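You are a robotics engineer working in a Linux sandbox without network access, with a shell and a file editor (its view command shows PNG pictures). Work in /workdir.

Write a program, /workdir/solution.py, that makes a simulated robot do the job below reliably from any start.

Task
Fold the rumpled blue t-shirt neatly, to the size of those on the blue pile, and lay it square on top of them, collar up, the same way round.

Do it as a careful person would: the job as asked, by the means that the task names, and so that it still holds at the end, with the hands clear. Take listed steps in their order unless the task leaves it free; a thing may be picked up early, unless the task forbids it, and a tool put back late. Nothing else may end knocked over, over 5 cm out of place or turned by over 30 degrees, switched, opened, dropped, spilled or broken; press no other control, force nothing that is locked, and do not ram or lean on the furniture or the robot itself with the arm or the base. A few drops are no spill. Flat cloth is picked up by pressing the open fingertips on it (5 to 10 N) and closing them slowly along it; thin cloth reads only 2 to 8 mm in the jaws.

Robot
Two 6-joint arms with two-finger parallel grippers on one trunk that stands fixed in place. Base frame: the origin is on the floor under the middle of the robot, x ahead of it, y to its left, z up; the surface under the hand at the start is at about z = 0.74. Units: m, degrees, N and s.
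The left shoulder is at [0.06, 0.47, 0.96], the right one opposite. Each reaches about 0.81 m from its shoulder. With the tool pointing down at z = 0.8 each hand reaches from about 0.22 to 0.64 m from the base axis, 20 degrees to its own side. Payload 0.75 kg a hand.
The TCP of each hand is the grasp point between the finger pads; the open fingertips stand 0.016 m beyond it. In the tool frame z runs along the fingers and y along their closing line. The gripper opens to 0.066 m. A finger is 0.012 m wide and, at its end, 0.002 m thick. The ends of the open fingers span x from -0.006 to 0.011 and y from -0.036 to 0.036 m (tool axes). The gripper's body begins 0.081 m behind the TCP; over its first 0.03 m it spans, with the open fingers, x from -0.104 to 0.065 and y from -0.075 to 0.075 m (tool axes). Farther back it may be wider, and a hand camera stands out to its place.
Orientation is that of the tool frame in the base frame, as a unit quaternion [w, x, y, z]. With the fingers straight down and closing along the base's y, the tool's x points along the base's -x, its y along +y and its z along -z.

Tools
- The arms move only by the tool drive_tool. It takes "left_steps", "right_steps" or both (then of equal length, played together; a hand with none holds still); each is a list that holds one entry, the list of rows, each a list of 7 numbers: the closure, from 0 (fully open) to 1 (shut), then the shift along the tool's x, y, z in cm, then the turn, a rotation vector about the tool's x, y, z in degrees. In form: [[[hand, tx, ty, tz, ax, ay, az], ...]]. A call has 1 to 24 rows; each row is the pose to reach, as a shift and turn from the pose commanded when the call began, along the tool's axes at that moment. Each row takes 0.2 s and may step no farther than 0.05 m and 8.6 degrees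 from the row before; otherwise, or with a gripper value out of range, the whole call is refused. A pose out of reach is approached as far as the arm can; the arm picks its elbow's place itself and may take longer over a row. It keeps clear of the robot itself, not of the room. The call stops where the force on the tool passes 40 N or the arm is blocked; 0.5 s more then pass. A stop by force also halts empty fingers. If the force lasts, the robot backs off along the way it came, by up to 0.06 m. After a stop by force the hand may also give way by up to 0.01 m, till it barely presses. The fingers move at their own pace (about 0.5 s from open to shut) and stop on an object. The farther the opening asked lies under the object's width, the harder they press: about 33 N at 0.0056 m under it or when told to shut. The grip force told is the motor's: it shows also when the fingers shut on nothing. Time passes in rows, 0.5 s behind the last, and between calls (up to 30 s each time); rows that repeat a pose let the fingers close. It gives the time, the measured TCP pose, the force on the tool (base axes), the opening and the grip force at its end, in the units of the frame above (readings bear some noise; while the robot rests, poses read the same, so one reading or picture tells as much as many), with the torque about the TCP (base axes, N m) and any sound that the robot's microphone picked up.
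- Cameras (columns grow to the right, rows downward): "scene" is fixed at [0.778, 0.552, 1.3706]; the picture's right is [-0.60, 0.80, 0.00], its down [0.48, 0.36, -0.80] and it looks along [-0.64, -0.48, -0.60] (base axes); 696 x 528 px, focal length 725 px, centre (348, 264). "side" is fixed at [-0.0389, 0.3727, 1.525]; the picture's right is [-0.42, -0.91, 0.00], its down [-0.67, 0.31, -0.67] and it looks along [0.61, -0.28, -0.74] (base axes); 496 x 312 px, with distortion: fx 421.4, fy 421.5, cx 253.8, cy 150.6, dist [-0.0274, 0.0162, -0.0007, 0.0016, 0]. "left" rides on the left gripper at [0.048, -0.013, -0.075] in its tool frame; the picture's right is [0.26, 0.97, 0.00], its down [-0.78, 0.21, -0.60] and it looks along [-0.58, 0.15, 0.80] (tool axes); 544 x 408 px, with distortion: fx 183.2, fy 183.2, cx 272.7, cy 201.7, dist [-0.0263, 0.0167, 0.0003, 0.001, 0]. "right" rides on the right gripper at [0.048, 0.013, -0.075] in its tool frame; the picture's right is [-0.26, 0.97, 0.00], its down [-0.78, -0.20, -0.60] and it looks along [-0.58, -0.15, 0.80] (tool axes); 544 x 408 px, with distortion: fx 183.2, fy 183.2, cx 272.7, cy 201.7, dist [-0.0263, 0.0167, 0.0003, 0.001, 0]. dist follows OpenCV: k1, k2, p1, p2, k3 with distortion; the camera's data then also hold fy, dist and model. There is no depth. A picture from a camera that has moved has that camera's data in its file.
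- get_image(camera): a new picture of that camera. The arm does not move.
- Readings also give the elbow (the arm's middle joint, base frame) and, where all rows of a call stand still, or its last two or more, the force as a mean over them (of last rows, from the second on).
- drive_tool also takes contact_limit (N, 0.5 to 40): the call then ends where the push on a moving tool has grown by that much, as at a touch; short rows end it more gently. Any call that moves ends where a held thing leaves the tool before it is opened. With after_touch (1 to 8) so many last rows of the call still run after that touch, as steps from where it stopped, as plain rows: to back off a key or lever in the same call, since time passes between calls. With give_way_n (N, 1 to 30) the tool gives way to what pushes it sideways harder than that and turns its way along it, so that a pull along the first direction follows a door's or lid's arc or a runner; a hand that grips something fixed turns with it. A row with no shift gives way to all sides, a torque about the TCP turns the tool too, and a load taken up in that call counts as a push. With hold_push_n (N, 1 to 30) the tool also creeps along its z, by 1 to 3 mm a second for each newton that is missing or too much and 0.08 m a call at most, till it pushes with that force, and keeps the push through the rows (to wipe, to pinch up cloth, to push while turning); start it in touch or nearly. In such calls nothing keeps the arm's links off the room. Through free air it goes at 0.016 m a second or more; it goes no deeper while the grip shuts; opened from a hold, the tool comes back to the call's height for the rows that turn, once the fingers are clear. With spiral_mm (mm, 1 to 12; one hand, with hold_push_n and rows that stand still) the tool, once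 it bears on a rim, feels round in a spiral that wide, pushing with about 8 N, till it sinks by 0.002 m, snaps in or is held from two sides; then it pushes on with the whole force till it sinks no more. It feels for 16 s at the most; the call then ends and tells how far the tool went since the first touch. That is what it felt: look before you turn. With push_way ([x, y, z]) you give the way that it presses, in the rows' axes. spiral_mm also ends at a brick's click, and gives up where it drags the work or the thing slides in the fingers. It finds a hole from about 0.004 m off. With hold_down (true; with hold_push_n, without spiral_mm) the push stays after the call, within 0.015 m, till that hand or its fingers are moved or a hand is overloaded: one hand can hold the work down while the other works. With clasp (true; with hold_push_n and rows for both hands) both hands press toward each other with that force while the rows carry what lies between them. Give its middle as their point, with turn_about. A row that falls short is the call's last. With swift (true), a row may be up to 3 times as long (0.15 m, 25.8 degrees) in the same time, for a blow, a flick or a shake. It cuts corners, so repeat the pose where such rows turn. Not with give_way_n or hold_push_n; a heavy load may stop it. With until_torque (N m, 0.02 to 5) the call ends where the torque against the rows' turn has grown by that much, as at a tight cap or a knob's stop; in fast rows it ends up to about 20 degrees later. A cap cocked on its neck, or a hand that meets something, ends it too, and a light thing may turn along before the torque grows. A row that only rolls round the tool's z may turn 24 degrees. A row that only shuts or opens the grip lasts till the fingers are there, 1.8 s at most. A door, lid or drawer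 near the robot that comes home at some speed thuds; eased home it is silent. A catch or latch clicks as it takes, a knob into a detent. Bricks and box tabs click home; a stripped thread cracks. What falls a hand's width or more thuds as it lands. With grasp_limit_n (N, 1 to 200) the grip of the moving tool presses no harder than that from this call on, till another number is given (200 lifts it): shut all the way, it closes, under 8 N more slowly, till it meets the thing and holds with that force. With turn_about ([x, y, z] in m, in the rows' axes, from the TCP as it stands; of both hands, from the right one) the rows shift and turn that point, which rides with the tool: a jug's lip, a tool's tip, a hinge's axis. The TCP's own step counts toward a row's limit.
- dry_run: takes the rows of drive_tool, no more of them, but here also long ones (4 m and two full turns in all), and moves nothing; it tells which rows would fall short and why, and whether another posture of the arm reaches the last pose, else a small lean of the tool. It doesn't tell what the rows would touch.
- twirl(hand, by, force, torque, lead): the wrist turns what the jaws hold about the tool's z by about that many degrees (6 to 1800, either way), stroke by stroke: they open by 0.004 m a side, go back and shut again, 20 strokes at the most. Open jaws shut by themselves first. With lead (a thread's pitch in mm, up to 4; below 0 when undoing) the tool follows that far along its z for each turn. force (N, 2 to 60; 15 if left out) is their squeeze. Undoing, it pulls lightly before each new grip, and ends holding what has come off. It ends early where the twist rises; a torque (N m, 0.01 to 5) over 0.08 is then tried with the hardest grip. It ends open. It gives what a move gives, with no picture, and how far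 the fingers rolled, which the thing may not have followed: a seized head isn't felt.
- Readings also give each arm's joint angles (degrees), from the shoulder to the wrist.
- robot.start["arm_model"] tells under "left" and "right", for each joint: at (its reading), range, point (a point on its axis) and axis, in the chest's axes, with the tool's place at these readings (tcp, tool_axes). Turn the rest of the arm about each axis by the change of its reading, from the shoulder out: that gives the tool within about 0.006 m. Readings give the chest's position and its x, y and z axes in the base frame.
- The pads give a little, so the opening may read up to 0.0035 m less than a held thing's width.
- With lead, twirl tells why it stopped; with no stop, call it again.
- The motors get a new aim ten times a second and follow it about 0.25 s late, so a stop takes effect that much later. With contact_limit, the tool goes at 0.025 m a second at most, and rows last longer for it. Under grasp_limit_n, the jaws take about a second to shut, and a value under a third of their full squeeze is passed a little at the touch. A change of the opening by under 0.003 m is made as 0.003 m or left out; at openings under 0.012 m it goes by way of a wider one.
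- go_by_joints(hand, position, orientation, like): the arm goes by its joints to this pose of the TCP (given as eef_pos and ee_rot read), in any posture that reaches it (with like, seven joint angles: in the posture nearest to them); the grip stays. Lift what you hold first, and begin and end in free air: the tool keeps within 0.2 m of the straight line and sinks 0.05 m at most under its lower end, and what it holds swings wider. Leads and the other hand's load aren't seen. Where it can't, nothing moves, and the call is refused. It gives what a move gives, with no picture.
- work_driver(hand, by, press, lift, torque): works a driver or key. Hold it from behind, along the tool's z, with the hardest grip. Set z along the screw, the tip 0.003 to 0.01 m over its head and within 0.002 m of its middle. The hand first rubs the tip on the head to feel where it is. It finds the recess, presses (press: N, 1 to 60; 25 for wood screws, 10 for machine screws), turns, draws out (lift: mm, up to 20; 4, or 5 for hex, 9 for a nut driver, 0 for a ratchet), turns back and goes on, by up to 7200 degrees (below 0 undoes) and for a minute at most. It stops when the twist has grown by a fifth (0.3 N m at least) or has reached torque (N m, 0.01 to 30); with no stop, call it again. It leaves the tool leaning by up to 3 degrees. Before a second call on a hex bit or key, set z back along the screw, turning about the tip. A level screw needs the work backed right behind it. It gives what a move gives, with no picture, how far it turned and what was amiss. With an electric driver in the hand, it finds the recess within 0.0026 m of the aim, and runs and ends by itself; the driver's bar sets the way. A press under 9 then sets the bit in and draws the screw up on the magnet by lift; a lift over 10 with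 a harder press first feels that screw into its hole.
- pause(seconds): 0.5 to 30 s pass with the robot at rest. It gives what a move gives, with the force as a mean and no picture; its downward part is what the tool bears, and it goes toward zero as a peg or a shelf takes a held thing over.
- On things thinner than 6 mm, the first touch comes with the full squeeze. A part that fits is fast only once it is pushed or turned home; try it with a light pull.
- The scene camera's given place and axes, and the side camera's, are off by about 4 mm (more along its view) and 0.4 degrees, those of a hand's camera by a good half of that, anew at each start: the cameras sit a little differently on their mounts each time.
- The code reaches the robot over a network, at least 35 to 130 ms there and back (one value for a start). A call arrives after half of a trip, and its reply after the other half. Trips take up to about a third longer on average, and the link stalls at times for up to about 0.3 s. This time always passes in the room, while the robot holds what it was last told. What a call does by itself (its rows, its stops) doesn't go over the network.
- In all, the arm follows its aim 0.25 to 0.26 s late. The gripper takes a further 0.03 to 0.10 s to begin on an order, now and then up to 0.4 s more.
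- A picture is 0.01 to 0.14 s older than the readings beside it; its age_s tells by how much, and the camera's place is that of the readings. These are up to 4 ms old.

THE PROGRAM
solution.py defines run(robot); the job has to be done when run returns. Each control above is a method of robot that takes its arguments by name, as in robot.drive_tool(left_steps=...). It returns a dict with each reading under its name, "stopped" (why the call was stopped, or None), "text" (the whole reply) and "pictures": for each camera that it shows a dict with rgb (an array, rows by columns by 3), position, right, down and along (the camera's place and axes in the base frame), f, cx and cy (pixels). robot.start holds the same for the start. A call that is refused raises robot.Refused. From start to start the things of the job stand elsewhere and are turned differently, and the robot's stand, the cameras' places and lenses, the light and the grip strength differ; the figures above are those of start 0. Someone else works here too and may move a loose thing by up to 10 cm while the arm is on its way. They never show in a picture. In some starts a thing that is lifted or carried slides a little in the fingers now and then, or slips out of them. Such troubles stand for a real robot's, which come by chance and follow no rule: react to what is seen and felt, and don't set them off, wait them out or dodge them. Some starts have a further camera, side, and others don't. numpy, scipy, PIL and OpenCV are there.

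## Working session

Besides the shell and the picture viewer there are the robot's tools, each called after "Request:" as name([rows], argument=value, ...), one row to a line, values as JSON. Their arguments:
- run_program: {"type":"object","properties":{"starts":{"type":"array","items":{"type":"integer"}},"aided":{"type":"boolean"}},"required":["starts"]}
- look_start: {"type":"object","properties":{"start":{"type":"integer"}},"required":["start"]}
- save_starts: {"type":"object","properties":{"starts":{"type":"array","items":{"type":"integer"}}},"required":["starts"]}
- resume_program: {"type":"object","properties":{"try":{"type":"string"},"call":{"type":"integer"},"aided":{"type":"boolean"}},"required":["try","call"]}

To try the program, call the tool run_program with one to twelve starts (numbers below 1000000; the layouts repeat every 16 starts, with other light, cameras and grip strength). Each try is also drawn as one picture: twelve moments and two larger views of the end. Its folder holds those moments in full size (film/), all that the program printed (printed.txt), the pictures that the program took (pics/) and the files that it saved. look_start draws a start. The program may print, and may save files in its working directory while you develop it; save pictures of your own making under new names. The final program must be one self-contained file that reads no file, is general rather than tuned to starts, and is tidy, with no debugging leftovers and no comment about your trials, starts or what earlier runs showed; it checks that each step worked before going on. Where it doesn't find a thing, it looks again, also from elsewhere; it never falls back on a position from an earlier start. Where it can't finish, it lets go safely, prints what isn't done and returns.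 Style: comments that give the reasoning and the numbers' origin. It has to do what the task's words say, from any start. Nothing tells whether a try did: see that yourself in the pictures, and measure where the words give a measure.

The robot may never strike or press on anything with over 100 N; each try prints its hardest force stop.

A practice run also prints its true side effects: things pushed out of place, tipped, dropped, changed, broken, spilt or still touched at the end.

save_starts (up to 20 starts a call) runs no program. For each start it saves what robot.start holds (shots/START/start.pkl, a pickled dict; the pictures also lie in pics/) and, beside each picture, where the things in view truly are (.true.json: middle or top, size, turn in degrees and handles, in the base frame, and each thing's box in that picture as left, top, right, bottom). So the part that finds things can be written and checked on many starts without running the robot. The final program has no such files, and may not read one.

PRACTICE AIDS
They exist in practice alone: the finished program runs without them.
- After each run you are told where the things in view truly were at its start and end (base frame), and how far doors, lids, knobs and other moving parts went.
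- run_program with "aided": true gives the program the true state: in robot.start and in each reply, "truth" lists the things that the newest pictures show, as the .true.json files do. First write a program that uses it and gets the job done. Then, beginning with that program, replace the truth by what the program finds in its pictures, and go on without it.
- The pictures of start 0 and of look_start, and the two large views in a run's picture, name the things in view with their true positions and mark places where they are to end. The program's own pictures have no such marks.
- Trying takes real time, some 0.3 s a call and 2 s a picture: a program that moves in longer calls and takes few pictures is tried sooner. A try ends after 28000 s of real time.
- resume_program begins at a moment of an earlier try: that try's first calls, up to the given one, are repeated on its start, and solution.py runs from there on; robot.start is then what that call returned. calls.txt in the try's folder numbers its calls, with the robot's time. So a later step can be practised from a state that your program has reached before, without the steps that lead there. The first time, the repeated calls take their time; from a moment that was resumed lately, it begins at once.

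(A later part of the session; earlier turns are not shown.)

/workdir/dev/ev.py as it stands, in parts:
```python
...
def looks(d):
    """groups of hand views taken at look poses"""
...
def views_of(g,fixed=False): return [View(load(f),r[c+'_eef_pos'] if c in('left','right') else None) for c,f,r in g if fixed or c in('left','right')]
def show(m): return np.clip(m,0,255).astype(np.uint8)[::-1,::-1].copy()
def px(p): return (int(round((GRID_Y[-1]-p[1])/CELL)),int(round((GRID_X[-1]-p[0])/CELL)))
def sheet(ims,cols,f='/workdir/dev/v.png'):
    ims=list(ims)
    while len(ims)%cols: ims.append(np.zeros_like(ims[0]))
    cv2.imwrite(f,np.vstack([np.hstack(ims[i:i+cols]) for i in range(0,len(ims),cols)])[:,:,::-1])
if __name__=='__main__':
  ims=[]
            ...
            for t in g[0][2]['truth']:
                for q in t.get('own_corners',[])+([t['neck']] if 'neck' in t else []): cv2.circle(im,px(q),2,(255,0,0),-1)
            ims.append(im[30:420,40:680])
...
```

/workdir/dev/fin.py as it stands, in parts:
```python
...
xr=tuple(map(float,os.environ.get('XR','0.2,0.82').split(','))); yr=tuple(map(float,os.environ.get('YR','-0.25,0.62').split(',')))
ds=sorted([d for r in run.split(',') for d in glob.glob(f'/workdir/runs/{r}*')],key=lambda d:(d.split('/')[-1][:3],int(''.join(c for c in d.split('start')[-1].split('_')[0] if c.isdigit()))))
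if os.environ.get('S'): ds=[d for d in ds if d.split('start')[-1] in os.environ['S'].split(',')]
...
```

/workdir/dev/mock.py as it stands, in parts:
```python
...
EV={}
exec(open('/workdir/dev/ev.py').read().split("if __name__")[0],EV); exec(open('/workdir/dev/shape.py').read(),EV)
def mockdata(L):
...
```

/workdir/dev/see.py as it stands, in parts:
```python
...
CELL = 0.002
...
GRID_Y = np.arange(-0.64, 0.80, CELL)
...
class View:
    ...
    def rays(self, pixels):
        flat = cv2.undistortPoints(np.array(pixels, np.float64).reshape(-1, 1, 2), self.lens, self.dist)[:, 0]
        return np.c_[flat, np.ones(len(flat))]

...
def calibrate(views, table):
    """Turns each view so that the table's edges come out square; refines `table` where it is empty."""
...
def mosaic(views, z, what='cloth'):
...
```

Request:
run_program(starts=[0,2,3,4,5,6,7,8,9,11,14,15], aided=true)

```text
start 0: the program ran to its end; ended at 127 s after 94 calls; force stops 0; side effects: none; picture: runs/006_start0/film.png
truly, at the start (base frame, m): blue t-shirt middle [0.421, 0.17, 0.758], its own corners (two of the hem, then the upper outer ends) [[0.475, 0.498, 0.742], [0.5, 0.479, 0.742], [0.412, -0.069, 0.741], [0.47, -0.061, 0.761]], the middle of its top edge [0.34, 0.13, 0.741], 31% lying open; folded blue t-shirt middle [0.462, -0.291, 0.769], turned -89.0 degrees; folded blue t-shirt middle [0.48, -0.298, 0.749], turned -91.0 degrees
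truly, at the end (base frame, m): blue t-shirt middle [0.383, -0.226, 0.781], its own corners (two of the hem, then the upper outer ends) [[0.398, 0.006, 0.763], [0.44, -0.08, 0.758], [0.384, -0.396, 0.78], [0.345, -0.063, 0.755]], the middle of its top edge [0.574, -0.261, 0.781], 34% lying open; folded blue t-shirt middle [0.462, -0.291, 0.769], turned -89.0 degrees

start 2: the program ran to its end; ended at 101 s after 70 calls; force stops 0; side effects: none; picture: runs/006_start2/film.png
truly, at the start (base frame, m): blue t-shirt middle [0.435, 0.129, 0.758], its own corners (two of the hem, then the upper outer ends) [[0.487, 0.457, 0.742], [0.513, 0.439, 0.742], [0.427, -0.11, 0.741], [0.485, -0.102, 0.761]], the middle of its top edge [0.354, 0.089, 0.741], 31% lying open; folded blue t-shirt middle [0.462, -0.291, 0.769], turned -89.0 degrees; folded blue t-shirt middle [0.48, -0.298, 0.749], turned -91.0 degrees
truly, at the end (base frame, m): blue t-shirt middle [0.441, 0.05, 0.759], its own corners (two of the hem, then the upper outer ends) [[0.523, 0.117, 0.752], [0.543, 0.178, 0.751], [0.384, -0.053, 0.751], [0.534, 0.188, 0.757]], the middle of its top edge [0.465, -0.034, 0.785], 26% lying open

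start 3: the program ran to its end; ended at 83 s after 72 calls; force stops 0; side effects: none; picture: runs/006_start3/film.png
truly, at the start (base frame, m): blue t-shirt middle [0.518, 0.148, 0.758], its own corners (two of the hem, then the upper outer ends) [[0.508, 0.48, 0.742], [0.536, 0.467, 0.742], [0.555, -0.088, 0.741], [0.61, -0.07, 0.761]], the middle of its top edge [0.446, 0.094, 0.741], 31% lying open; folded blue t-shirt middle [0.462, -0.291, 0.769], turned -89.0 degrees
truly, at the end (base frame, m): blue t-shirt middle [0.457, 0.222, 0.736], its own corners (two of the hem, then the upper outer ends) [[0.309, 0.6, 0.76], [0.58, 0.485, 0.753], [0.687, 0.029, 0.741], [0.23, 0.104, 0.579]], the middle of its top edge [0.404, -0.077, 0.742], 81% lying open

start 4: the program ran to its end; ended at 91 s after 70 calls; force stops 0; side effects: none; picture: runs/006_start4/film.png
truly, at the start (base frame, m): blue t-shirt middle [0.484, 0.123, 0.758], its own corners (two of the hem, then the upper outer ends) [[0.448, 0.454, 0.742], [0.477, 0.442, 0.742], [0.54, -0.109, 0.741], [0.593, -0.087, 0.761]], the middle of its top edge [0.417, 0.063, 0.741], 31% lying open; folded blue t-shirt middle [0.462, -0.341, 0.769], turned -89.0 degrees; folded blue t-shirt middle [0.48, -0.348, 0.749], turned -91.0 degrees
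truly, at the end (base frame, m): blue t-shirt middle [0.42, -0.011, 0.761], its own corners (two of the hem, then the upper outer ends) [[0.499, 0.206, 0.742], [0.577, -0.024, 0.747], [0.384, -0.056, 0.745], [0.563, 0.141, 0.757]], the middle of its top edge [0.509, -0.071, 0.777], 26% lying open

start 5: the program ran to its end; ended at 127 s after 94 calls; force stops 0; side effects: none; picture: runs/006_start5/film.png
truly, at the start (base frame, m): blue t-shirt middle [0.469, 0.175, 0.758], its own corners (two of the hem, then the upper outer ends) [[0.458, 0.507, 0.742], [0.487, 0.494, 0.742], [0.507, -0.061, 0.741], [0.562, -0.042, 0.761]], the middle of its top edge [0.397, 0.121, 0.741], 31% lying open; folded blue t-shirt middle [0.462, -0.341, 0.769], turned -89.0 degrees; folded blue t-shirt middle [0.48, -0.348, 0.749], turned -91.0 degrees
truly, at the end (base frame, m): blue t-shirt middle [0.362, -0.221, 0.787], its own corners (two of the hem, then the upper outer ends) [[0.374, -0.281, 0.791], [0.571, -0.291, 0.785], [0.259, -0.15, 0.767], [0.348, 0.052, 0.743]], the middle of its top edge [0.302, -0.146, 0.747], 26% lying open

start 6: the program ran to its end; ended at 132 s after 96 calls; force stops 1, the hardest at 40 N; side effects: none; picture: runs/006_start6/film.png
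truly, at the start (base frame, m): blue t-shirt middle [0.425, 0.115, 0.758], its own corners (two of the hem, then the upper outer ends) [[0.472, 0.444, 0.742], [0.498, 0.426, 0.742], [0.421, -0.124, 0.741], [0.478, -0.115, 0.761]], the middle of its top edge [0.345, 0.074, 0.741], 31% lying open; folded blue t-shirt middle [0.462, -0.341, 0.769], turned -89.0 degrees; folded blue t-shirt middle [0.48, -0.348, 0.749], turned -91.0 degrees
truly, at the end (base frame, m): blue t-shirt middle [0.383, -0.278, 0.782], its own corners (two of the hem, then the upper outer ends) [[0.392, -0.112, 0.749], [0.412, -0.126, 0.762], [0.399, -0.394, 0.78], [0.378, -0.155, 0.746]], the middle of its top edge [0.568, -0.346, 0.781], 32% lying open

start 7: the program ran to its end; ended at 93 s after 70 calls; force stops 0; side effects: none; picture: runs/006_start7/film.png
truly, at the start (base frame, m): blue t-shirt middle [0.508, 0.148, 0.758], its own corners (two of the hem, then the upper outer ends) [[0.533, 0.48, 0.742], [0.559, 0.463, 0.742], [0.52, -0.09, 0.741], [0.577, -0.078, 0.761]], the middle of its top edge [0.431, 0.101, 0.741], 31% lying open; folded blue t-shirt middle [0.462, -0.291, 0.769], turned -89.0 degrees; folded blue t-shirt middle [0.48, -0.298, 0.749], turned -91.0 degrees
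truly, at the end (base frame, m): blue t-shirt middle [0.424, 0.04, 0.754], its own corners (two of the hem, then the upper outer ends) [[0.455, 0.245, 0.741], [0.634, -0.051, 0.742], [0.382, -0.065, 0.745], [0.573, 0.202, 0.766]], the middle of its top edge [0.475, -0.025, 0.766], 36% lying open

start 8: the program ran to its end; ended at 96 s after 70 calls; force stops 0; side effects: none; picture: runs/006_start8/film.png
truly, at the start (base frame, m): blue t-shirt middle [0.431, 0.142, 0.758], its own corners (two of the hem, then the upper outer ends) [[0.456, 0.474, 0.742], [0.483, 0.457, 0.742], [0.443, -0.096, 0.741], [0.5, -0.084, 0.761]], the middle of its top edge [0.354, 0.096, 0.741], 31% lying open; folded blue t-shirt middle [0.462, -0.341, 0.769], turned -89.0 degrees; folded blue t-shirt middle [0.48, -0.348, 0.749], turned -91.0 degrees
truly, at the end (base frame, m): blue t-shirt middle [0.464, 0.024, 0.758], its own corners (two of the hem, then the upper outer ends) [[0.488, 0.106, 0.752], [0.557, 0.088, 0.755], [0.468, -0.121, 0.741], [0.443, 0.164, 0.741]], the middle of its top edge [0.613, 0.009, 0.769], 24% lying open

start 9: the program ran to its end; ended at 90 s after 70 calls; force stops 0; side effects: none; picture: runs/006_start9/film.png
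truly, at the start (base frame, m): blue t-shirt middle [0.49, 0.09, 0.758], its own corners (two of the hem, then the upper outer ends) [[0.564, 0.414, 0.742], [0.588, 0.394, 0.742], [0.467, -0.148, 0.741], [0.524, -0.144, 0.761]], the middle of its top edge [0.407, 0.055, 0.741], 31% lying open; folded blue t-shirt middle [0.462, -0.341, 0.769], turned -89.0 degrees
truly, at the end (base frame, m): blue t-shirt middle [0.437, -0.021, 0.757], its own corners (two of the hem, then the upper outer ends) [[0.5, 0.069, 0.757], [0.576, 0.042, 0.77], [0.399, -0.048, 0.745], [0.538, 0.133, 0.762]], the middle of its top edge [0.486, -0.081, 0.775], 28% lying open

start 11: the program ran to its end; ended at 124 s after 95 calls; force stops 1, the hardest at 40 N; side effects: none; picture: runs/006_start11/film.png
truly, at the start (base frame, m): blue t-shirt middle [0.498, 0.093, 0.758], its own corners (two of the hem, then the upper outer ends) [[0.537, 0.423, 0.742], [0.563, 0.406, 0.742], [0.5, -0.146, 0.741], [0.557, -0.136, 0.761]], the middle of its top edge [0.419, 0.05, 0.741], 31% lying open; folded blue t-shirt middle [0.462, -0.341, 0.769], turned -89.0 degrees
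truly, at the end (base frame, m): blue t-shirt middle [0.392, -0.253, 0.78], its own corners (two of the hem, then the upper outer ends) [[0.396, 0.004, 0.761], [0.472, -0.076, 0.749], [0.372, -0.408, 0.78], [0.364, -0.167, 0.747]], the middle of its top edge [0.576, -0.347, 0.781], 35% lying open

start 14: the program ran to its end; ended at 96 s after 70 calls; force stops 0; side effects: none; picture: runs/006_start14/film.png
truly, at the start (base frame, m): blue t-shirt middle [0.515, 0.119, 0.758], its own corners (two of the hem, then the upper outer ends) [[0.574, 0.446, 0.742], [0.599, 0.427, 0.742], [0.502, -0.119, 0.741], [0.56, -0.113, 0.761]], the middle of its top edge [0.434, 0.081, 0.741], 31% lying open; folded blue t-shirt middle [0.512, -0.341, 0.769], turned -89.0 degrees; folded blue t-shirt middle [0.53, -0.348, 0.749], turned -91.0 degrees
truly, at the end (base frame, m): blue t-shirt middle [0.486, -0.006, 0.759], its own corners (two of the hem, then the upper outer ends) [[0.517, 0.088, 0.75], [0.566, 0.133, 0.754], [0.464, -0.1, 0.761], [0.571, 0.156, 0.767]], the middle of its top edge [0.533, -0.096, 0.784], 27% lying open

start 15: the program crashed; ended at 37 s after 27 calls; force stops 0; side effects: none; picture: runs/006_start15/film.png
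truly, at the start (base frame, m): blue t-shirt middle [0.491, 0.186, 0.758], its own corners (two of the hem, then the upper outer ends) [[0.477, 0.518, 0.742], [0.505, 0.505, 0.742], [0.531, -0.049, 0.741], [0.586, -0.031, 0.761]], the middle of its top edge [0.42, 0.131, 0.741], 31% lying open; folded blue t-shirt middle [0.462, -0.291, 0.769], turned -89.0 degrees; folded blue t-shirt middle [0.48, -0.298, 0.749], turned -91.0 degrees
truly, at the end (base frame, m): blue t-shirt middle [0.558, 0.247, 0.751], its own corners (two of the hem, then the upper outer ends) [[0.649, 0.556, 0.746], [0.636, 0.531, 0.77], [0.575, -0.021, 0.755], [0.27, 0.299, 0.748]], the middle of its top edge [0.488, -0.007, 0.742], 48% lying open
solution.py:352: RuntimeWarning: invalid value encountered in divide
  slope = np.median((rim[j, 1] - rim[i, 1]) / (rim[j, 0] - rim[i, 0]))
Traceback (most recent call last):
  File "solution.py", line 591, in run
    S = Spread(find_shirt(see(), table, pile, 0.745))
  File "solution.py", line 436, in __init__
    self.neck = extreme(rim[(rim - self.corner) @ u < 0.25], unit(self.yaw - 100))
                ~~~~~~~^^^^^^^^^^^^^^^^^^^^^^^^^^^^^^^^^^^^^^^^^^^^^^^^^^^^^^^^^^^
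  File "solution.py", line 343, in extreme
    return points[reach > reach.max() - 0.002].mean(0)
                          ~~~~~~~~~^^
ValueError: zero-size array to reduction operation maximum which has no identity
```

```bash
cd /workdir; cat > dev/mos.py <<'E'
exec(open('/workdir/dev/ev.py').read().split("if __name__")[0])
# mos.py run lookindex[,..] cols scale x0 x1 y0 y1 z
run=sys.argv[1]; ks=[int(k) for k in sys.argv[2].split(',')]; cols=int(sys.argv[3]); sc=float(sys.argv[4]); x0,x1,y0,y1,z=map(float,sys.argv[5:10]); ims=[]
ds=sorted([d for r in run.split(',') for d in glob.glob(f'/workdir/runs/{r}*')],key=lambda d:(d.split('/')[-1][:3],int(''.join(c for c in d.split('start')[-1].split('_')[0] if c.isdigit()))))
if os.environ.get('S'): ds=[d for d in ds if d.split('start')[-1] in os.environ['S'].split(',')]
GRID_X=np.arange(x0,x1,CELL/sc); GRID_Y=np.arange(y0,y1,CELL/sc); CELL=CELL/sc
for d in ds:
    L=looks(d); table={}; calibrate(views_of(L[0]),table)
    for k in ks:
        if k>=len(L): continue
        V=views_of(L[k]); calibrate(V,table); im=show(mosaic(V,z,'rgb')*1.1)
        for t in (L[k][1][2].get('truth',[]) if len(L[k])>1 else []):
            for q in t.get('own_corners',[])+([t['neck']] if 'neck' in t else []): cv2.circle(im,px(q),2,(255,0,0),-1)
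        cv2.putText(im,d.split('/')[-1].replace('_start',' s')+f' L{k}',(3,16),0,0.5,(255,0,0),1); ims.append(im)
sheet(ims,cols,os.environ.get('O','/workdir/dev/v.png'))
E
python dev/mos.py 006 1 4 1.15 0.2 0.8 -0.2 0.64 0.745; O=dev/v2.png python dev/mos.py 006 2 4 1.15 0.2 0.8 -0.2 0.64 0.745; grep -h "^spread\|^   left\|^   right\|^strip\|^pack\|^bad\|^neck\|^layout\|!!" runs/006*/dbg.txt | cut -c1-240 | sed 's/np.float64//g'
```

```text
layout 0 {'along': 0.24, 'inset': 0.0, 'slack': 0.045, 'spread': -0.004, 'up': 0.25, 'bite': 0.014, 'trail': 0.07}
neck 0.5299078191481905 xr 0.7079078191481905 zr 1.0043417721518988
spread [0.58703395 0.53319252] -5.365285627891478 far [0.10488898 0.12116729] {'left': (-0.236, 0.012), 'right': (-0.27, (0.5568397654866126))}
   left fold -0.152 end -0.113 pull 0.026
   right fold -0.15 end -0.075 pull 0.026
strip -96.13721369161078 0.27704363159556805 0.6739098346848059 [0.54986665 0.54690567] {'right': ((0.6082079994387187), (0.1357953616742405)), 'left': ((0.636560525302107), (-0.09511763421774183))}
pack -15.57971096174509 0.32225042484980176 0.31384016980475893 [0.33751043 0.1292381 ] {'left': array([0.6083285 , 0.16970145]), 'right': array([ 0.54612165, -0.05340343])}
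   !! slack down right [ 0.552 -0.051  0.737] 1.4
   !! slack shut right [ 0.552 -0.051  0.737] 1.4
layout 11 {'along': 0.24, 'inset': 0.0, 'slack': 0.045, 'spread': -0.004, 'up': 0.25, 'bite': 0.014, 'trail': 0.07}
neck 0.5341744876858128 xr 0.7241744876858127 zr 0.9891518987341773
spread [0.60844307 0.46085304] -3.85648012621969 far [0.09718202 0.11018011] {'left': (-0.236, 0.012), 'right': (-0.28, (0.5386651344216442))}
   left fold -0.16 end -0.128 pull 0.009
   right fold -0.161 end -0.087 pull 0.009
strip -94.34362004818259 0.27698164715853196 0.6568373480011173 [0.57005788 0.47804085] {'right': ((0.5894708956747159), (0.13492643174830188)), 'left': ((0.6190076159349991), (-0.09809644678021397))}
pack -10.04252199789642 0.3052688178761269 0.32742884080035556 [0.33369226 0.04768642] {'left': array([0.60112615, 0.12416599]), 'right': array([ 0.55893585, -0.114073  ])}
layout 14 {'along': 0.24, 'inset': 0.0, 'slack': 0.045, 'spread': -0.004, 'up': 0.25, 'bite': 0.014, 'trail': 0.12}
neck 0.5603804242458652 xr 0.7383804242458651 zr 1.0043417721518988
spread [0.61814823 0.48243389] -4.677745044326695 far [0.10363054 0.11205459] {'left': (-0.236, 0.012), 'right': (-0.265, (0.5477770193280086))}
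   left fold -0.153 end -0.115 pull 0.023
   right fold -0.159 end -0.097 pull 0.023
strip -97.06838146800104 0.2948146631481889 0.6595017724227461 [0.57616993 0.49713971] {'right': ((0.5891182656214327), (0.1535513241906006)), 'left': ((0.5498736954953176), (-0.15052404339968906))}
bad pack 0.36511261852195687 0.2831481554545778
layout 15 {'along': 0.24, 'inset': 0.0, 'slack': 0.045, 'spread': -0.004, 'up': 0.25, 'bite': 0.014, 'trail': 0.03}
neck 0.5316430514312834 xr 0.7146156361488936 zr 0.9980473611169492
layout 2 {'along': 0.24, 'inset': 0.0, 'slack': 0.045, 'spread': -0.004, 'up': 0.25, 'bite': 0.014, 'trail': 0.12}
neck 0.5326657015791035 xr 0.7162046698264508 zr 0.9973304199400668
spread [0.59459981 0.51460291] -3.4149450431280535 far [0.11976157 0.11446727] {'left': (-0.236, 0.012), 'right': (-0.28, (0.5562457750696012))}
   left fold -0.137 end -0.084 pull 0.036
   right fold -0.155 end -0.075 pull 0.036
strip -95.7892496215599 0.2791818968221095 0.6780208542706938 [0.55632178 0.52871711] {'right': ((0.6058665961610545), (0.14118630767103618)), 'left': ((0.5670345397306488), (-0.12872034719906028))}
bad pack 0.3459421498650526 0.3008462262474096
layout 3 {'along': 0.24, 'inset': 0.0, 'slack': 0.045, 'spread': -0.004, 'up': 0.25, 'bite': 0.014, 'trail': 0.17}
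neck 0.5300512348864254 xr 0.7162415627693839 zr 0.9939742685025842
spread [0.54063609 0.54662551] -10.324571998105593 far [0.17095786 0.25406846] {'left': (-0.236, 0.012), 'right': (-0.19999999999999996, (0.6039842410222497))}
   left fold -0.1 end -0.01 pull 0.021
   right fold -0.031 end 0.092 pull 0.048
strip -90.93860582098667 0.44396635595698974 0.6725718759315298 [0.47061018 0.57032572] {'right': ((0.567308723824068), (0.1928036106312233)), 'left': ((0.5997921227802477), (-0.20923590555332272))}
   !! reach right [ 0.654 -0.     0.725] -2.9
   !! slack over right [ 0.654 -0.     0.805] -1.2
   !! slack over* right [ 0.654 -0.     0.78 ] -0.2
   !! slack down right [0.651 0.001 0.78 ] -2.9
   !! slack down* right [ 0.651 -0.     0.768] -4.2
   !! slack shut right [ 0.648 -0.001  0.786] -0.1
   !! slack move right [ 0.648 -0.005  0.777] 0.3
bad pack 0.6416097272175306 0.4654244783134619
layout 4 {'along': 0.24, 'inset': 0.0, 'slack': 0.045, 'spread': -0.004, 'up': 0.25, 'bite': 0.014, 'trail': -0.05}
neck 0.5296226913613694 xr 0.7196226913613695 zr 0.9891518987341772
spread [0.57981809 0.47495964] -2.530293182628565 far [0.12715484 0.10316634] {'left': (-0.236, 0.012), 'right': (-0.28, (0.5417567558495184))}
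   left fold -0.13 end -0.07 pull 0.0
   right fold -0.165 end -0.094 pull 0.0
strip -96.41501376298115 0.26310981082680807 0.6648971766340276 [0.57822085 0.49046918] {'right': ((0.5941411200181663), (0.1285931043272992)), 'left': ((0.557133426480312), (-0.11991056764346723))}
bad pack 0.3522681965420117 0.27211546381165236
layout 5 {'along': 0.24, 'inset': 0.0, 'slack': 0.045, 'spread': -0.004, 'up': 0.25, 'bite': 0.014, 'trail': 0.07}
neck 0.5304340902190654 xr 0.7204340902190653 zr 0.9891518987341773
spread [0.59031218 0.47759241] -3.284868577183641 far [0.11363733 0.10469725] {'left': (-0.236, 0.012), 'right': (-0.28, (0.5583492475745171))}
   left fold -0.144 end -0.096 pull 0.001
   right fold -0.165 end -0.094 pull 0.001
strip -95.82852565005389 0.26874489389227163 0.6714695962713498 [0.57233619 0.48810422] {'right': ((0.5980167459833904), (0.13376664292672014)), 'left': ((0.5649334494408087), (-0.1349786383188819))}
pack -1.7967954114427191 0.31506692936764447 0.334165468699616 [ 0.32316155 -0.00221263] {'left': array([0.57591633, 0.08168203]), 'right': array([ 0.56989173, -0.11036616])}
layout 6 {'along': 0.24, 'inset': 0.0, 'slack': 0.045, 'spread': -0.004, 'up': 0.25, 'bite': 0.014, 'trail': 0.12}
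neck 0.529530991608261 xr 0.7195309916082611 zr 0.9891518987341772
spread [0.58940622 0.47743432] -3.3098677451808776 far [0.11060464 0.11159047] {'left': (-0.236, 0.012), 'right': (-0.28, (0.5525004754015407))}
   left fold -0.146 end -0.102 pull 0.007
   right fold -0.158 end -0.082 pull 0.007
strip -94.27215007809224 0.2630983353877151 0.6688912982369345 [0.56563394 0.4911628 ] {'right': ((0.6057313912641022), (0.12606768396497928)), 'left': ((0.6306937980024904), (-0.10352499155271))}
pack -11.851984223182772 0.31850658016745104 0.3159163163409814 [0.33261703 0.07392387] {'left': array([0.59863514, 0.1243026 ]), 'right': array([ 0.55308249, -0.09276164])}
   !! slack shut2 right [ 0.558 -0.084  0.734] 0.3
layout 7 {'along': 0.24, 'inset': 0.0, 'slack': 0.045, 'spread': -0.004, 'up': 0.25, 'bite': 0.014, 'trail': -0.05}
neck 0.5325894082446576 xr 0.7105894082446575 zr 1.0043417721518988
spread [0.58638301 0.51758868] -2.892920805957285 far [0.11646528 0.11054574] {'left': (-0.236, 0.012), 'right': (-0.28, (0.5402656511351841))}
   left fold -0.141 end -0.09 pull 0.032
   right fold -0.159 end -0.083 pull 0.032
strip -96.4909411954971 0.27974572681572096 0.6647664794219021 [0.55724566 0.53239827] {'right': ((0.5941967621530073), (0.146232911129935)), 'left': ((0.5604988458292761), (-0.14227248122330033))}
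bad pack 0.4008515416844899 0.3453778522641253
layout 8 {'along': 0.24, 'inset': 0.0, 'slack': 0.045, 'spread': -0.004, 'up': 0.25, 'bite': 0.014, 'trail': 0.17}
neck 0.530237993852587 xr 0.7202379938525869 zr 0.9891518987341773
spread [0.57889922 0.49165983] -4.92240033174394 far [0.12490098 0.12604488] {'left': (-0.236, 0.012), 'right': (-0.27, (0.5608319595117356))}
   left fold -0.132 end -0.073 pull 0.0
   right fold -0.144 end -0.063 pull 0.0
strip -96.68434484979433 0.2688359250474504 0.6680708600555094 [0.57293371 0.50459507] {'right': ((0.5977204985867284), (0.13301373763638075)), 'left': ((0.6306843661752203), (-0.10357411076169938))}
bad pack 0.30515675855953867 0.2917639896514629
layout 9 {'along': 0.24, 'inset': 0.0, 'slack': 0.045, 'spread': -0.004, 'up': 0.25, 'bite': 0.014, 'trail': 0.03}
neck 0.531108372438161 xr 0.7211083724381611 zr 0.9891518987341772
spread [0.59326268 0.47298918] -3.012051362819701 far [0.10199122 0.10326726] {'left': (-0.236, 0.012), 'right': (-0.28, (0.540287668861725))}
   left fold -0.155 end -0.119 pull 0.003
   right fold -0.167 end -0.099 pull 0.003
strip -96.06280207930462 0.26468968711287766 0.6644757385256861 [0.57074286 0.49015036] {'right': ((0.5913892223228913), (0.13727755690702417)), 'left': ((0.5562641866500411), (-0.13785816502522122))}
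bad pack 0.3422016936736063 0.33616208231770367
```

View /workdir/dev/v.png

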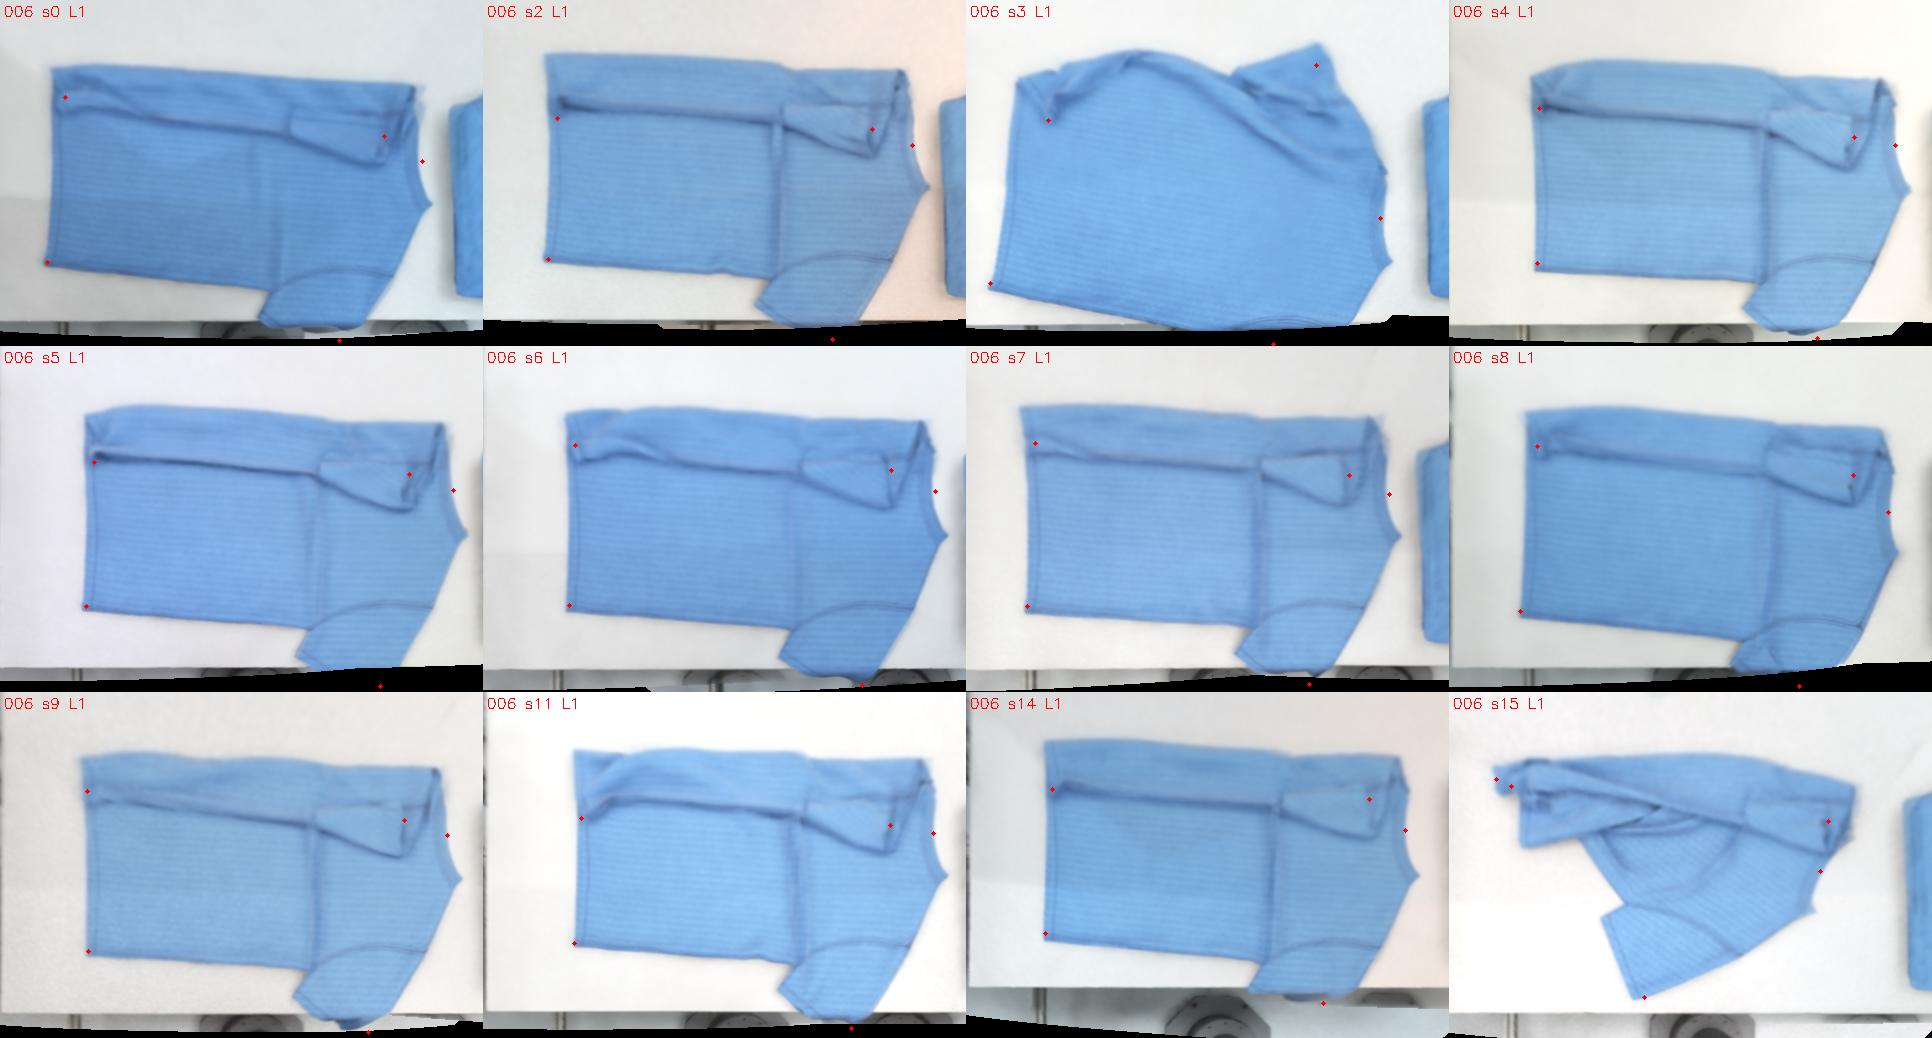

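View /workdir/dev/v2.png

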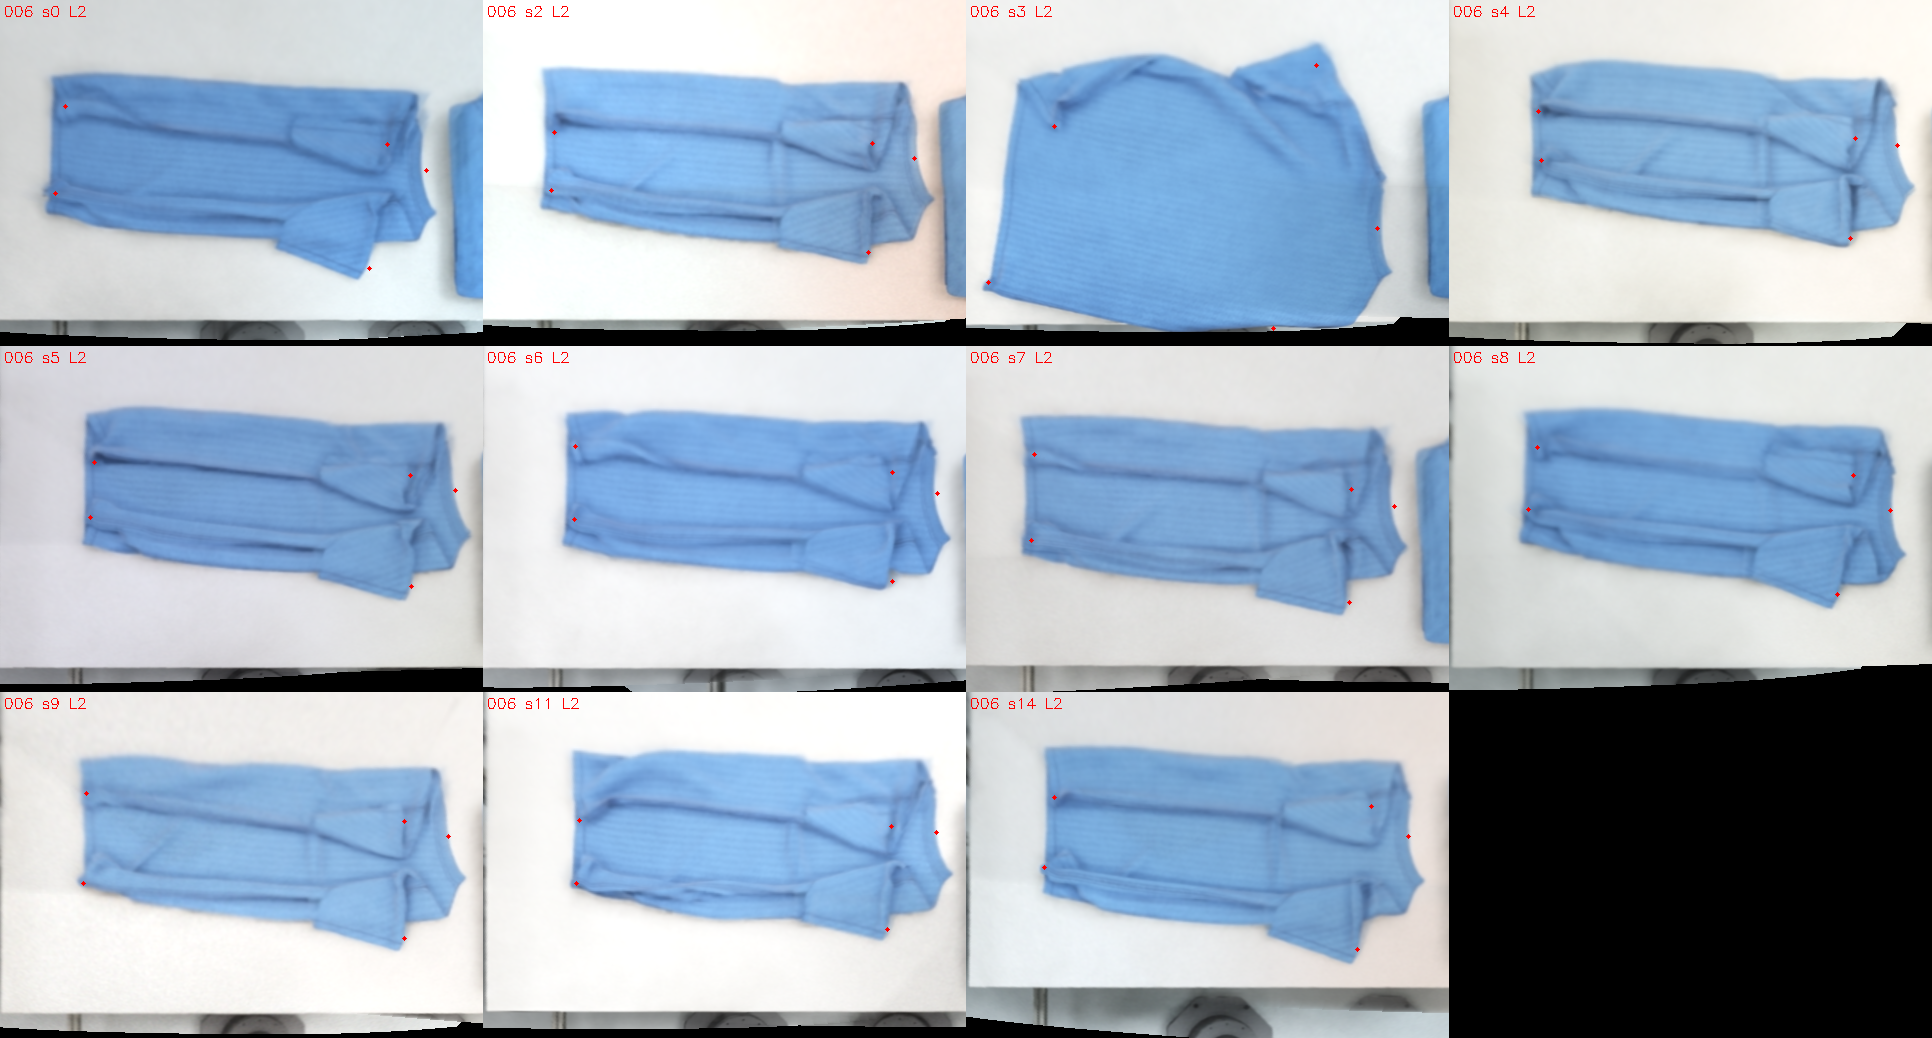

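```bash
cd /workdir; python dev/mos.py 006 3 4 1.5 0.2 0.74 -0.28 0.36 0.755; O=dev/v2.png S=0,2,4,8,9,5 python dev/fin.py 006 6 -320 0 scene -5 scene -4 scene -3 side -5 side -4 side -3; ls runs/006_start4/pics; for s in 3 15 4; do grep -v "^   pic" runs/006_start$s/dbg.txt | cut -c1-150 | sed -n 9,32p; done
```

```text
000_left.json
000_left.png
000_right.json
000_right.png
000_scene.json
000_scene.png
000_side.json
000_side.png
002_left.json
002_left.png
003_right.json
003_right.png
005_left.json
005_left.png
006_right.json
006_right.png
007_side.json
007_side.png
008_scene.json
008_scene.png
011_left.json
011_left.png
012_right.json
012_right.png
018_side.json
018_side.png
019_scene.json
019_scene.png
024_left.json
024_left.png
025_right.json
025_right.png
027_left.json
027_left.png
028_right.json
028_right.png
029_side.json
029_side.png
030_scene.json
030_scene.png
033_left.json
033_left.png
034_right.json
034_right.png
041_left.json
041_left.png
042_right.json
042_right.png
044_left.json
044_left.png
045_right.json
045_right.png
046_side.json
046_side.png
047_scene.json
047_scene.png
050_left.json
050_left.png
051_right.json
051_right.png
056_side.json
056_side.png
057_scene.json
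057_scene.png
059_side.json
059_side.png
060_scene.json
060_scene.png
061_left.json
061_left.png
062_right.json
062_right.png
064_side.json
064_side.png
065_scene.json
065_scene.png
066_left.json
066_left.png
067_right.json
067_right.png
072_left.json
072_left.png
073_right.json
073_right.png
076_left.json
076_left.png
077_right.json
077_right.png
078_side.json
078_side.png
079_scene.json
079_scene.png
   pinch {'left': ([0.528, 0.454, 0.74], 0), 'right': ([0.505, -0.083, 0.74], 1)}
[9 over t=7.5 real=16] 
    l [0.531 0.451 0.775] off [ 3. -2. -5.] F[-2. -0.  3.] w0.0503 
    r [ 0.502 -0.082  0.791] off [-2.  1. 11.] F[2. 2. 4.] w0.05 
[10 down t=8.8 real=24] 
    l [0.53  0.452 0.746] off [ 5. -4. -6.] F[0. 0. 4.] w0.0503 
    r [ 0.504 -0.083  0.745] off [-3.  1. 10.] F[-4. -4.  4.] w0.05 
[13 shut t=16.5 real=228] 
    l [0.532 0.449 0.743] off [ 7. -7. -8.] F[ 3. -2.  9.] w0.0033 
    r [ 0.506 -0.08   0.741] off [-1.  4.  6.] F[ 5.  5. 10.] w0.0056 
[14 move t=20.9 real=362] 
    l [0.212 0.538 1.347] off [ 2. -1.  7.] F[ 0. -0.  8.] w0.003 
    r [ 0.213 -0.036  1.358] off [  3.   3. -12.] F[ 1.  3. -7.] w0.0044 
neck 0.5300512348864254 xr 0.7162415627693839 zr 0.9939742685025842
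[15 move t=26.8 real=518] stopped in row 24 (right hand): the held thing left the tool; the comm
    l [0.74  0.523 0.836] off [-5. -2.  1.] F[-14.  -1.  -1.] w0.003 
    r [ 0.71  -0.043  0.995] off [-6. -4.  2.] F[-2. -1. -0.] w0.0 
[18 move t=30.4 real=591] 
    l [0.63  0.511 0.753] off [ -1.   0. -12.] F[17.  2. -4.] w0.003 
    r [ 0.545 -0.029  0.784] off [ 5.  1. 14.] F[-6. -6.  2.] w0.0 
[19 release t=32.1 real=624] 
    l [0.611 0.51  0.842] off [  1.  -1. -13.] F[16.  0. -1.] w0.0263 
    r [ 0.519 -0.03   0.845] off [ -1.  -1. -15.] F[14. 14. -2.] w0.0259 
[20 look t=34.7 real=635] 
   pinch {'left': ([0.495, 0.483, 0.74], 0), 'right': ([0.478, -0.039, 0.74], 5)}
[9 over t=7.5 real=17] 
    l [0.499 0.48  0.78 ] off [ 4. -2. -0.] F[ 3. -1.  4.] w0.05 
    r [ 0.476 -0.04   0.793] off [-2. -1. 13.] F[-0. -1.  4.] w0.05 
[10 down t=8.9 real=31] 
    l [0.496 0.482 0.744] off [ 5. -3. -2.] F[3. 0. 3.] w0.05 
    r [ 0.475 -0.04   0.743] off [-4. -1. 11.] F[-6. -5.  3.] w0.05 
[13 shut t=16.5 real=276] 
    l [0.497 0.478 0.743] off [ 6. -7. -4.] F[ 5. -3. 11.] w0.008 
    r [ 0.476 -0.034  0.742] off [-3.  5.  9.] F[ 1.  5. 11.] w0.0021 
[14 move t=20.9 real=411] 
    l [0.211 0.546 1.348] off [-1.  4.  8.] F[ 2. -0. 10.] w0.0038 
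    r [ 0.21  -0.031  1.354] off [ -2.   6. -16.] F[3. 8. 2.] w0.0021 
neck 0.5316430514312834 xr 0.7146156361488936 zr 0.9980473611169492
[15 move t=26.5 real=544] 
    l [0.747 0.519 0.837] off [ 0. -9.  2.] F[-18.  -3.   1.] w0.0038 
    r [ 0.703 -0.033  0.993] off [-12.   4.  -5.] F[-19.  -8.  -2.] w0.0021 
[18 move t=29.9 real=657] 
    l [0.632 0.51  0.756] off [ 1. -3. -9.] F[20.  1. -2.] w0.0038 
    r [ 0.539 -0.027  0.773] off [-3. -1.  3.] F[-9. -8.  3.] w0.0021 
[19 release t=31.6 real=702] 
    l [0.613 0.512 0.841] off [  2.  -2. -14.] F[19.  1. -1.] w0.0259 
    r [ 0.516 -0.031  0.837] off [ -5.  -5. -23.] F[13. 12. -2.] w0.0259 
[20 look t=34.7 real=723] 
   pinch {'left': ([0.47, 0.429, 0.74], 0), 'right': ([0.486, -0.105, 0.74], 0)}
[9 over t=6.9 real=16] 
    l [0.473 0.427 0.788] off [ 3. -2.  8.] F[ 2. -1.  3.] w0.0504 
    r [ 0.488 -0.102  0.795] off [ 1.  3. 15.] F[3. 2. 3.] w0.0499 
[10 down t=8.0 real=26] 
    l [0.47  0.428 0.746] off [ 3. -3.  8.] F[ 3. -1.  4.] w0.0504 
    r [ 0.488 -0.103  0.745] off [ 2.  5. 14.] F[2. 2. 3.] w0.0499 
[13 shut t=15.3 real=250] 
    l [0.472 0.423 0.743] off [ 5. -8.  5.] F[-2. -3. 10.] w0.0073 
    r [ 0.488 -0.099  0.74 ] off [3. 9. 9.] F[ 0.  2. 10.] w0.0053 
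[14 move t=20.0 real=383] 
    l [0.206 0.509 1.345] off [-3.  6.  5.] F[ 4. -2. 13.] w0.0033 
    r [ 0.21  -0.065  1.358] off [  1.  10. -12.] F[ 2.  3. -7.] w0.0029 
neck 0.5296226913613694 xr 0.7196226913613695 zr 0.9891518987341772
[15 move t=25.0 real=504] 
    l [0.739 0.485 0.839] off [-6. -5.  4.] F[-21.  -2.   0.] w0.0033 
    r [ 0.713 -0.068  0.987] off [-7.  7. -2.] F[-18.  -8.  -2.] w0.0029 
[18 move t=28.1 real=583] 
    l [0.624 0.474 0.75 ] off [ -5.  -1. -15.] F[22. -0. -5.] w0.0033 
    r [ 0.541 -0.063  0.775] off [2. 2. 5.] F[-17. -14.   2.] w0.0029 
[19 release t=30.0 real=627] 
    l [0.607 0.474 0.839] off [ -3.  -1. -16.] F[20.  1. -2.] w0.0262 
    r [ 0.519 -0.066  0.842] off [ -0.  -1. -18.] F[18. 15. -2.] w0.0268 
[20 look t=32.6 real=640] 
```

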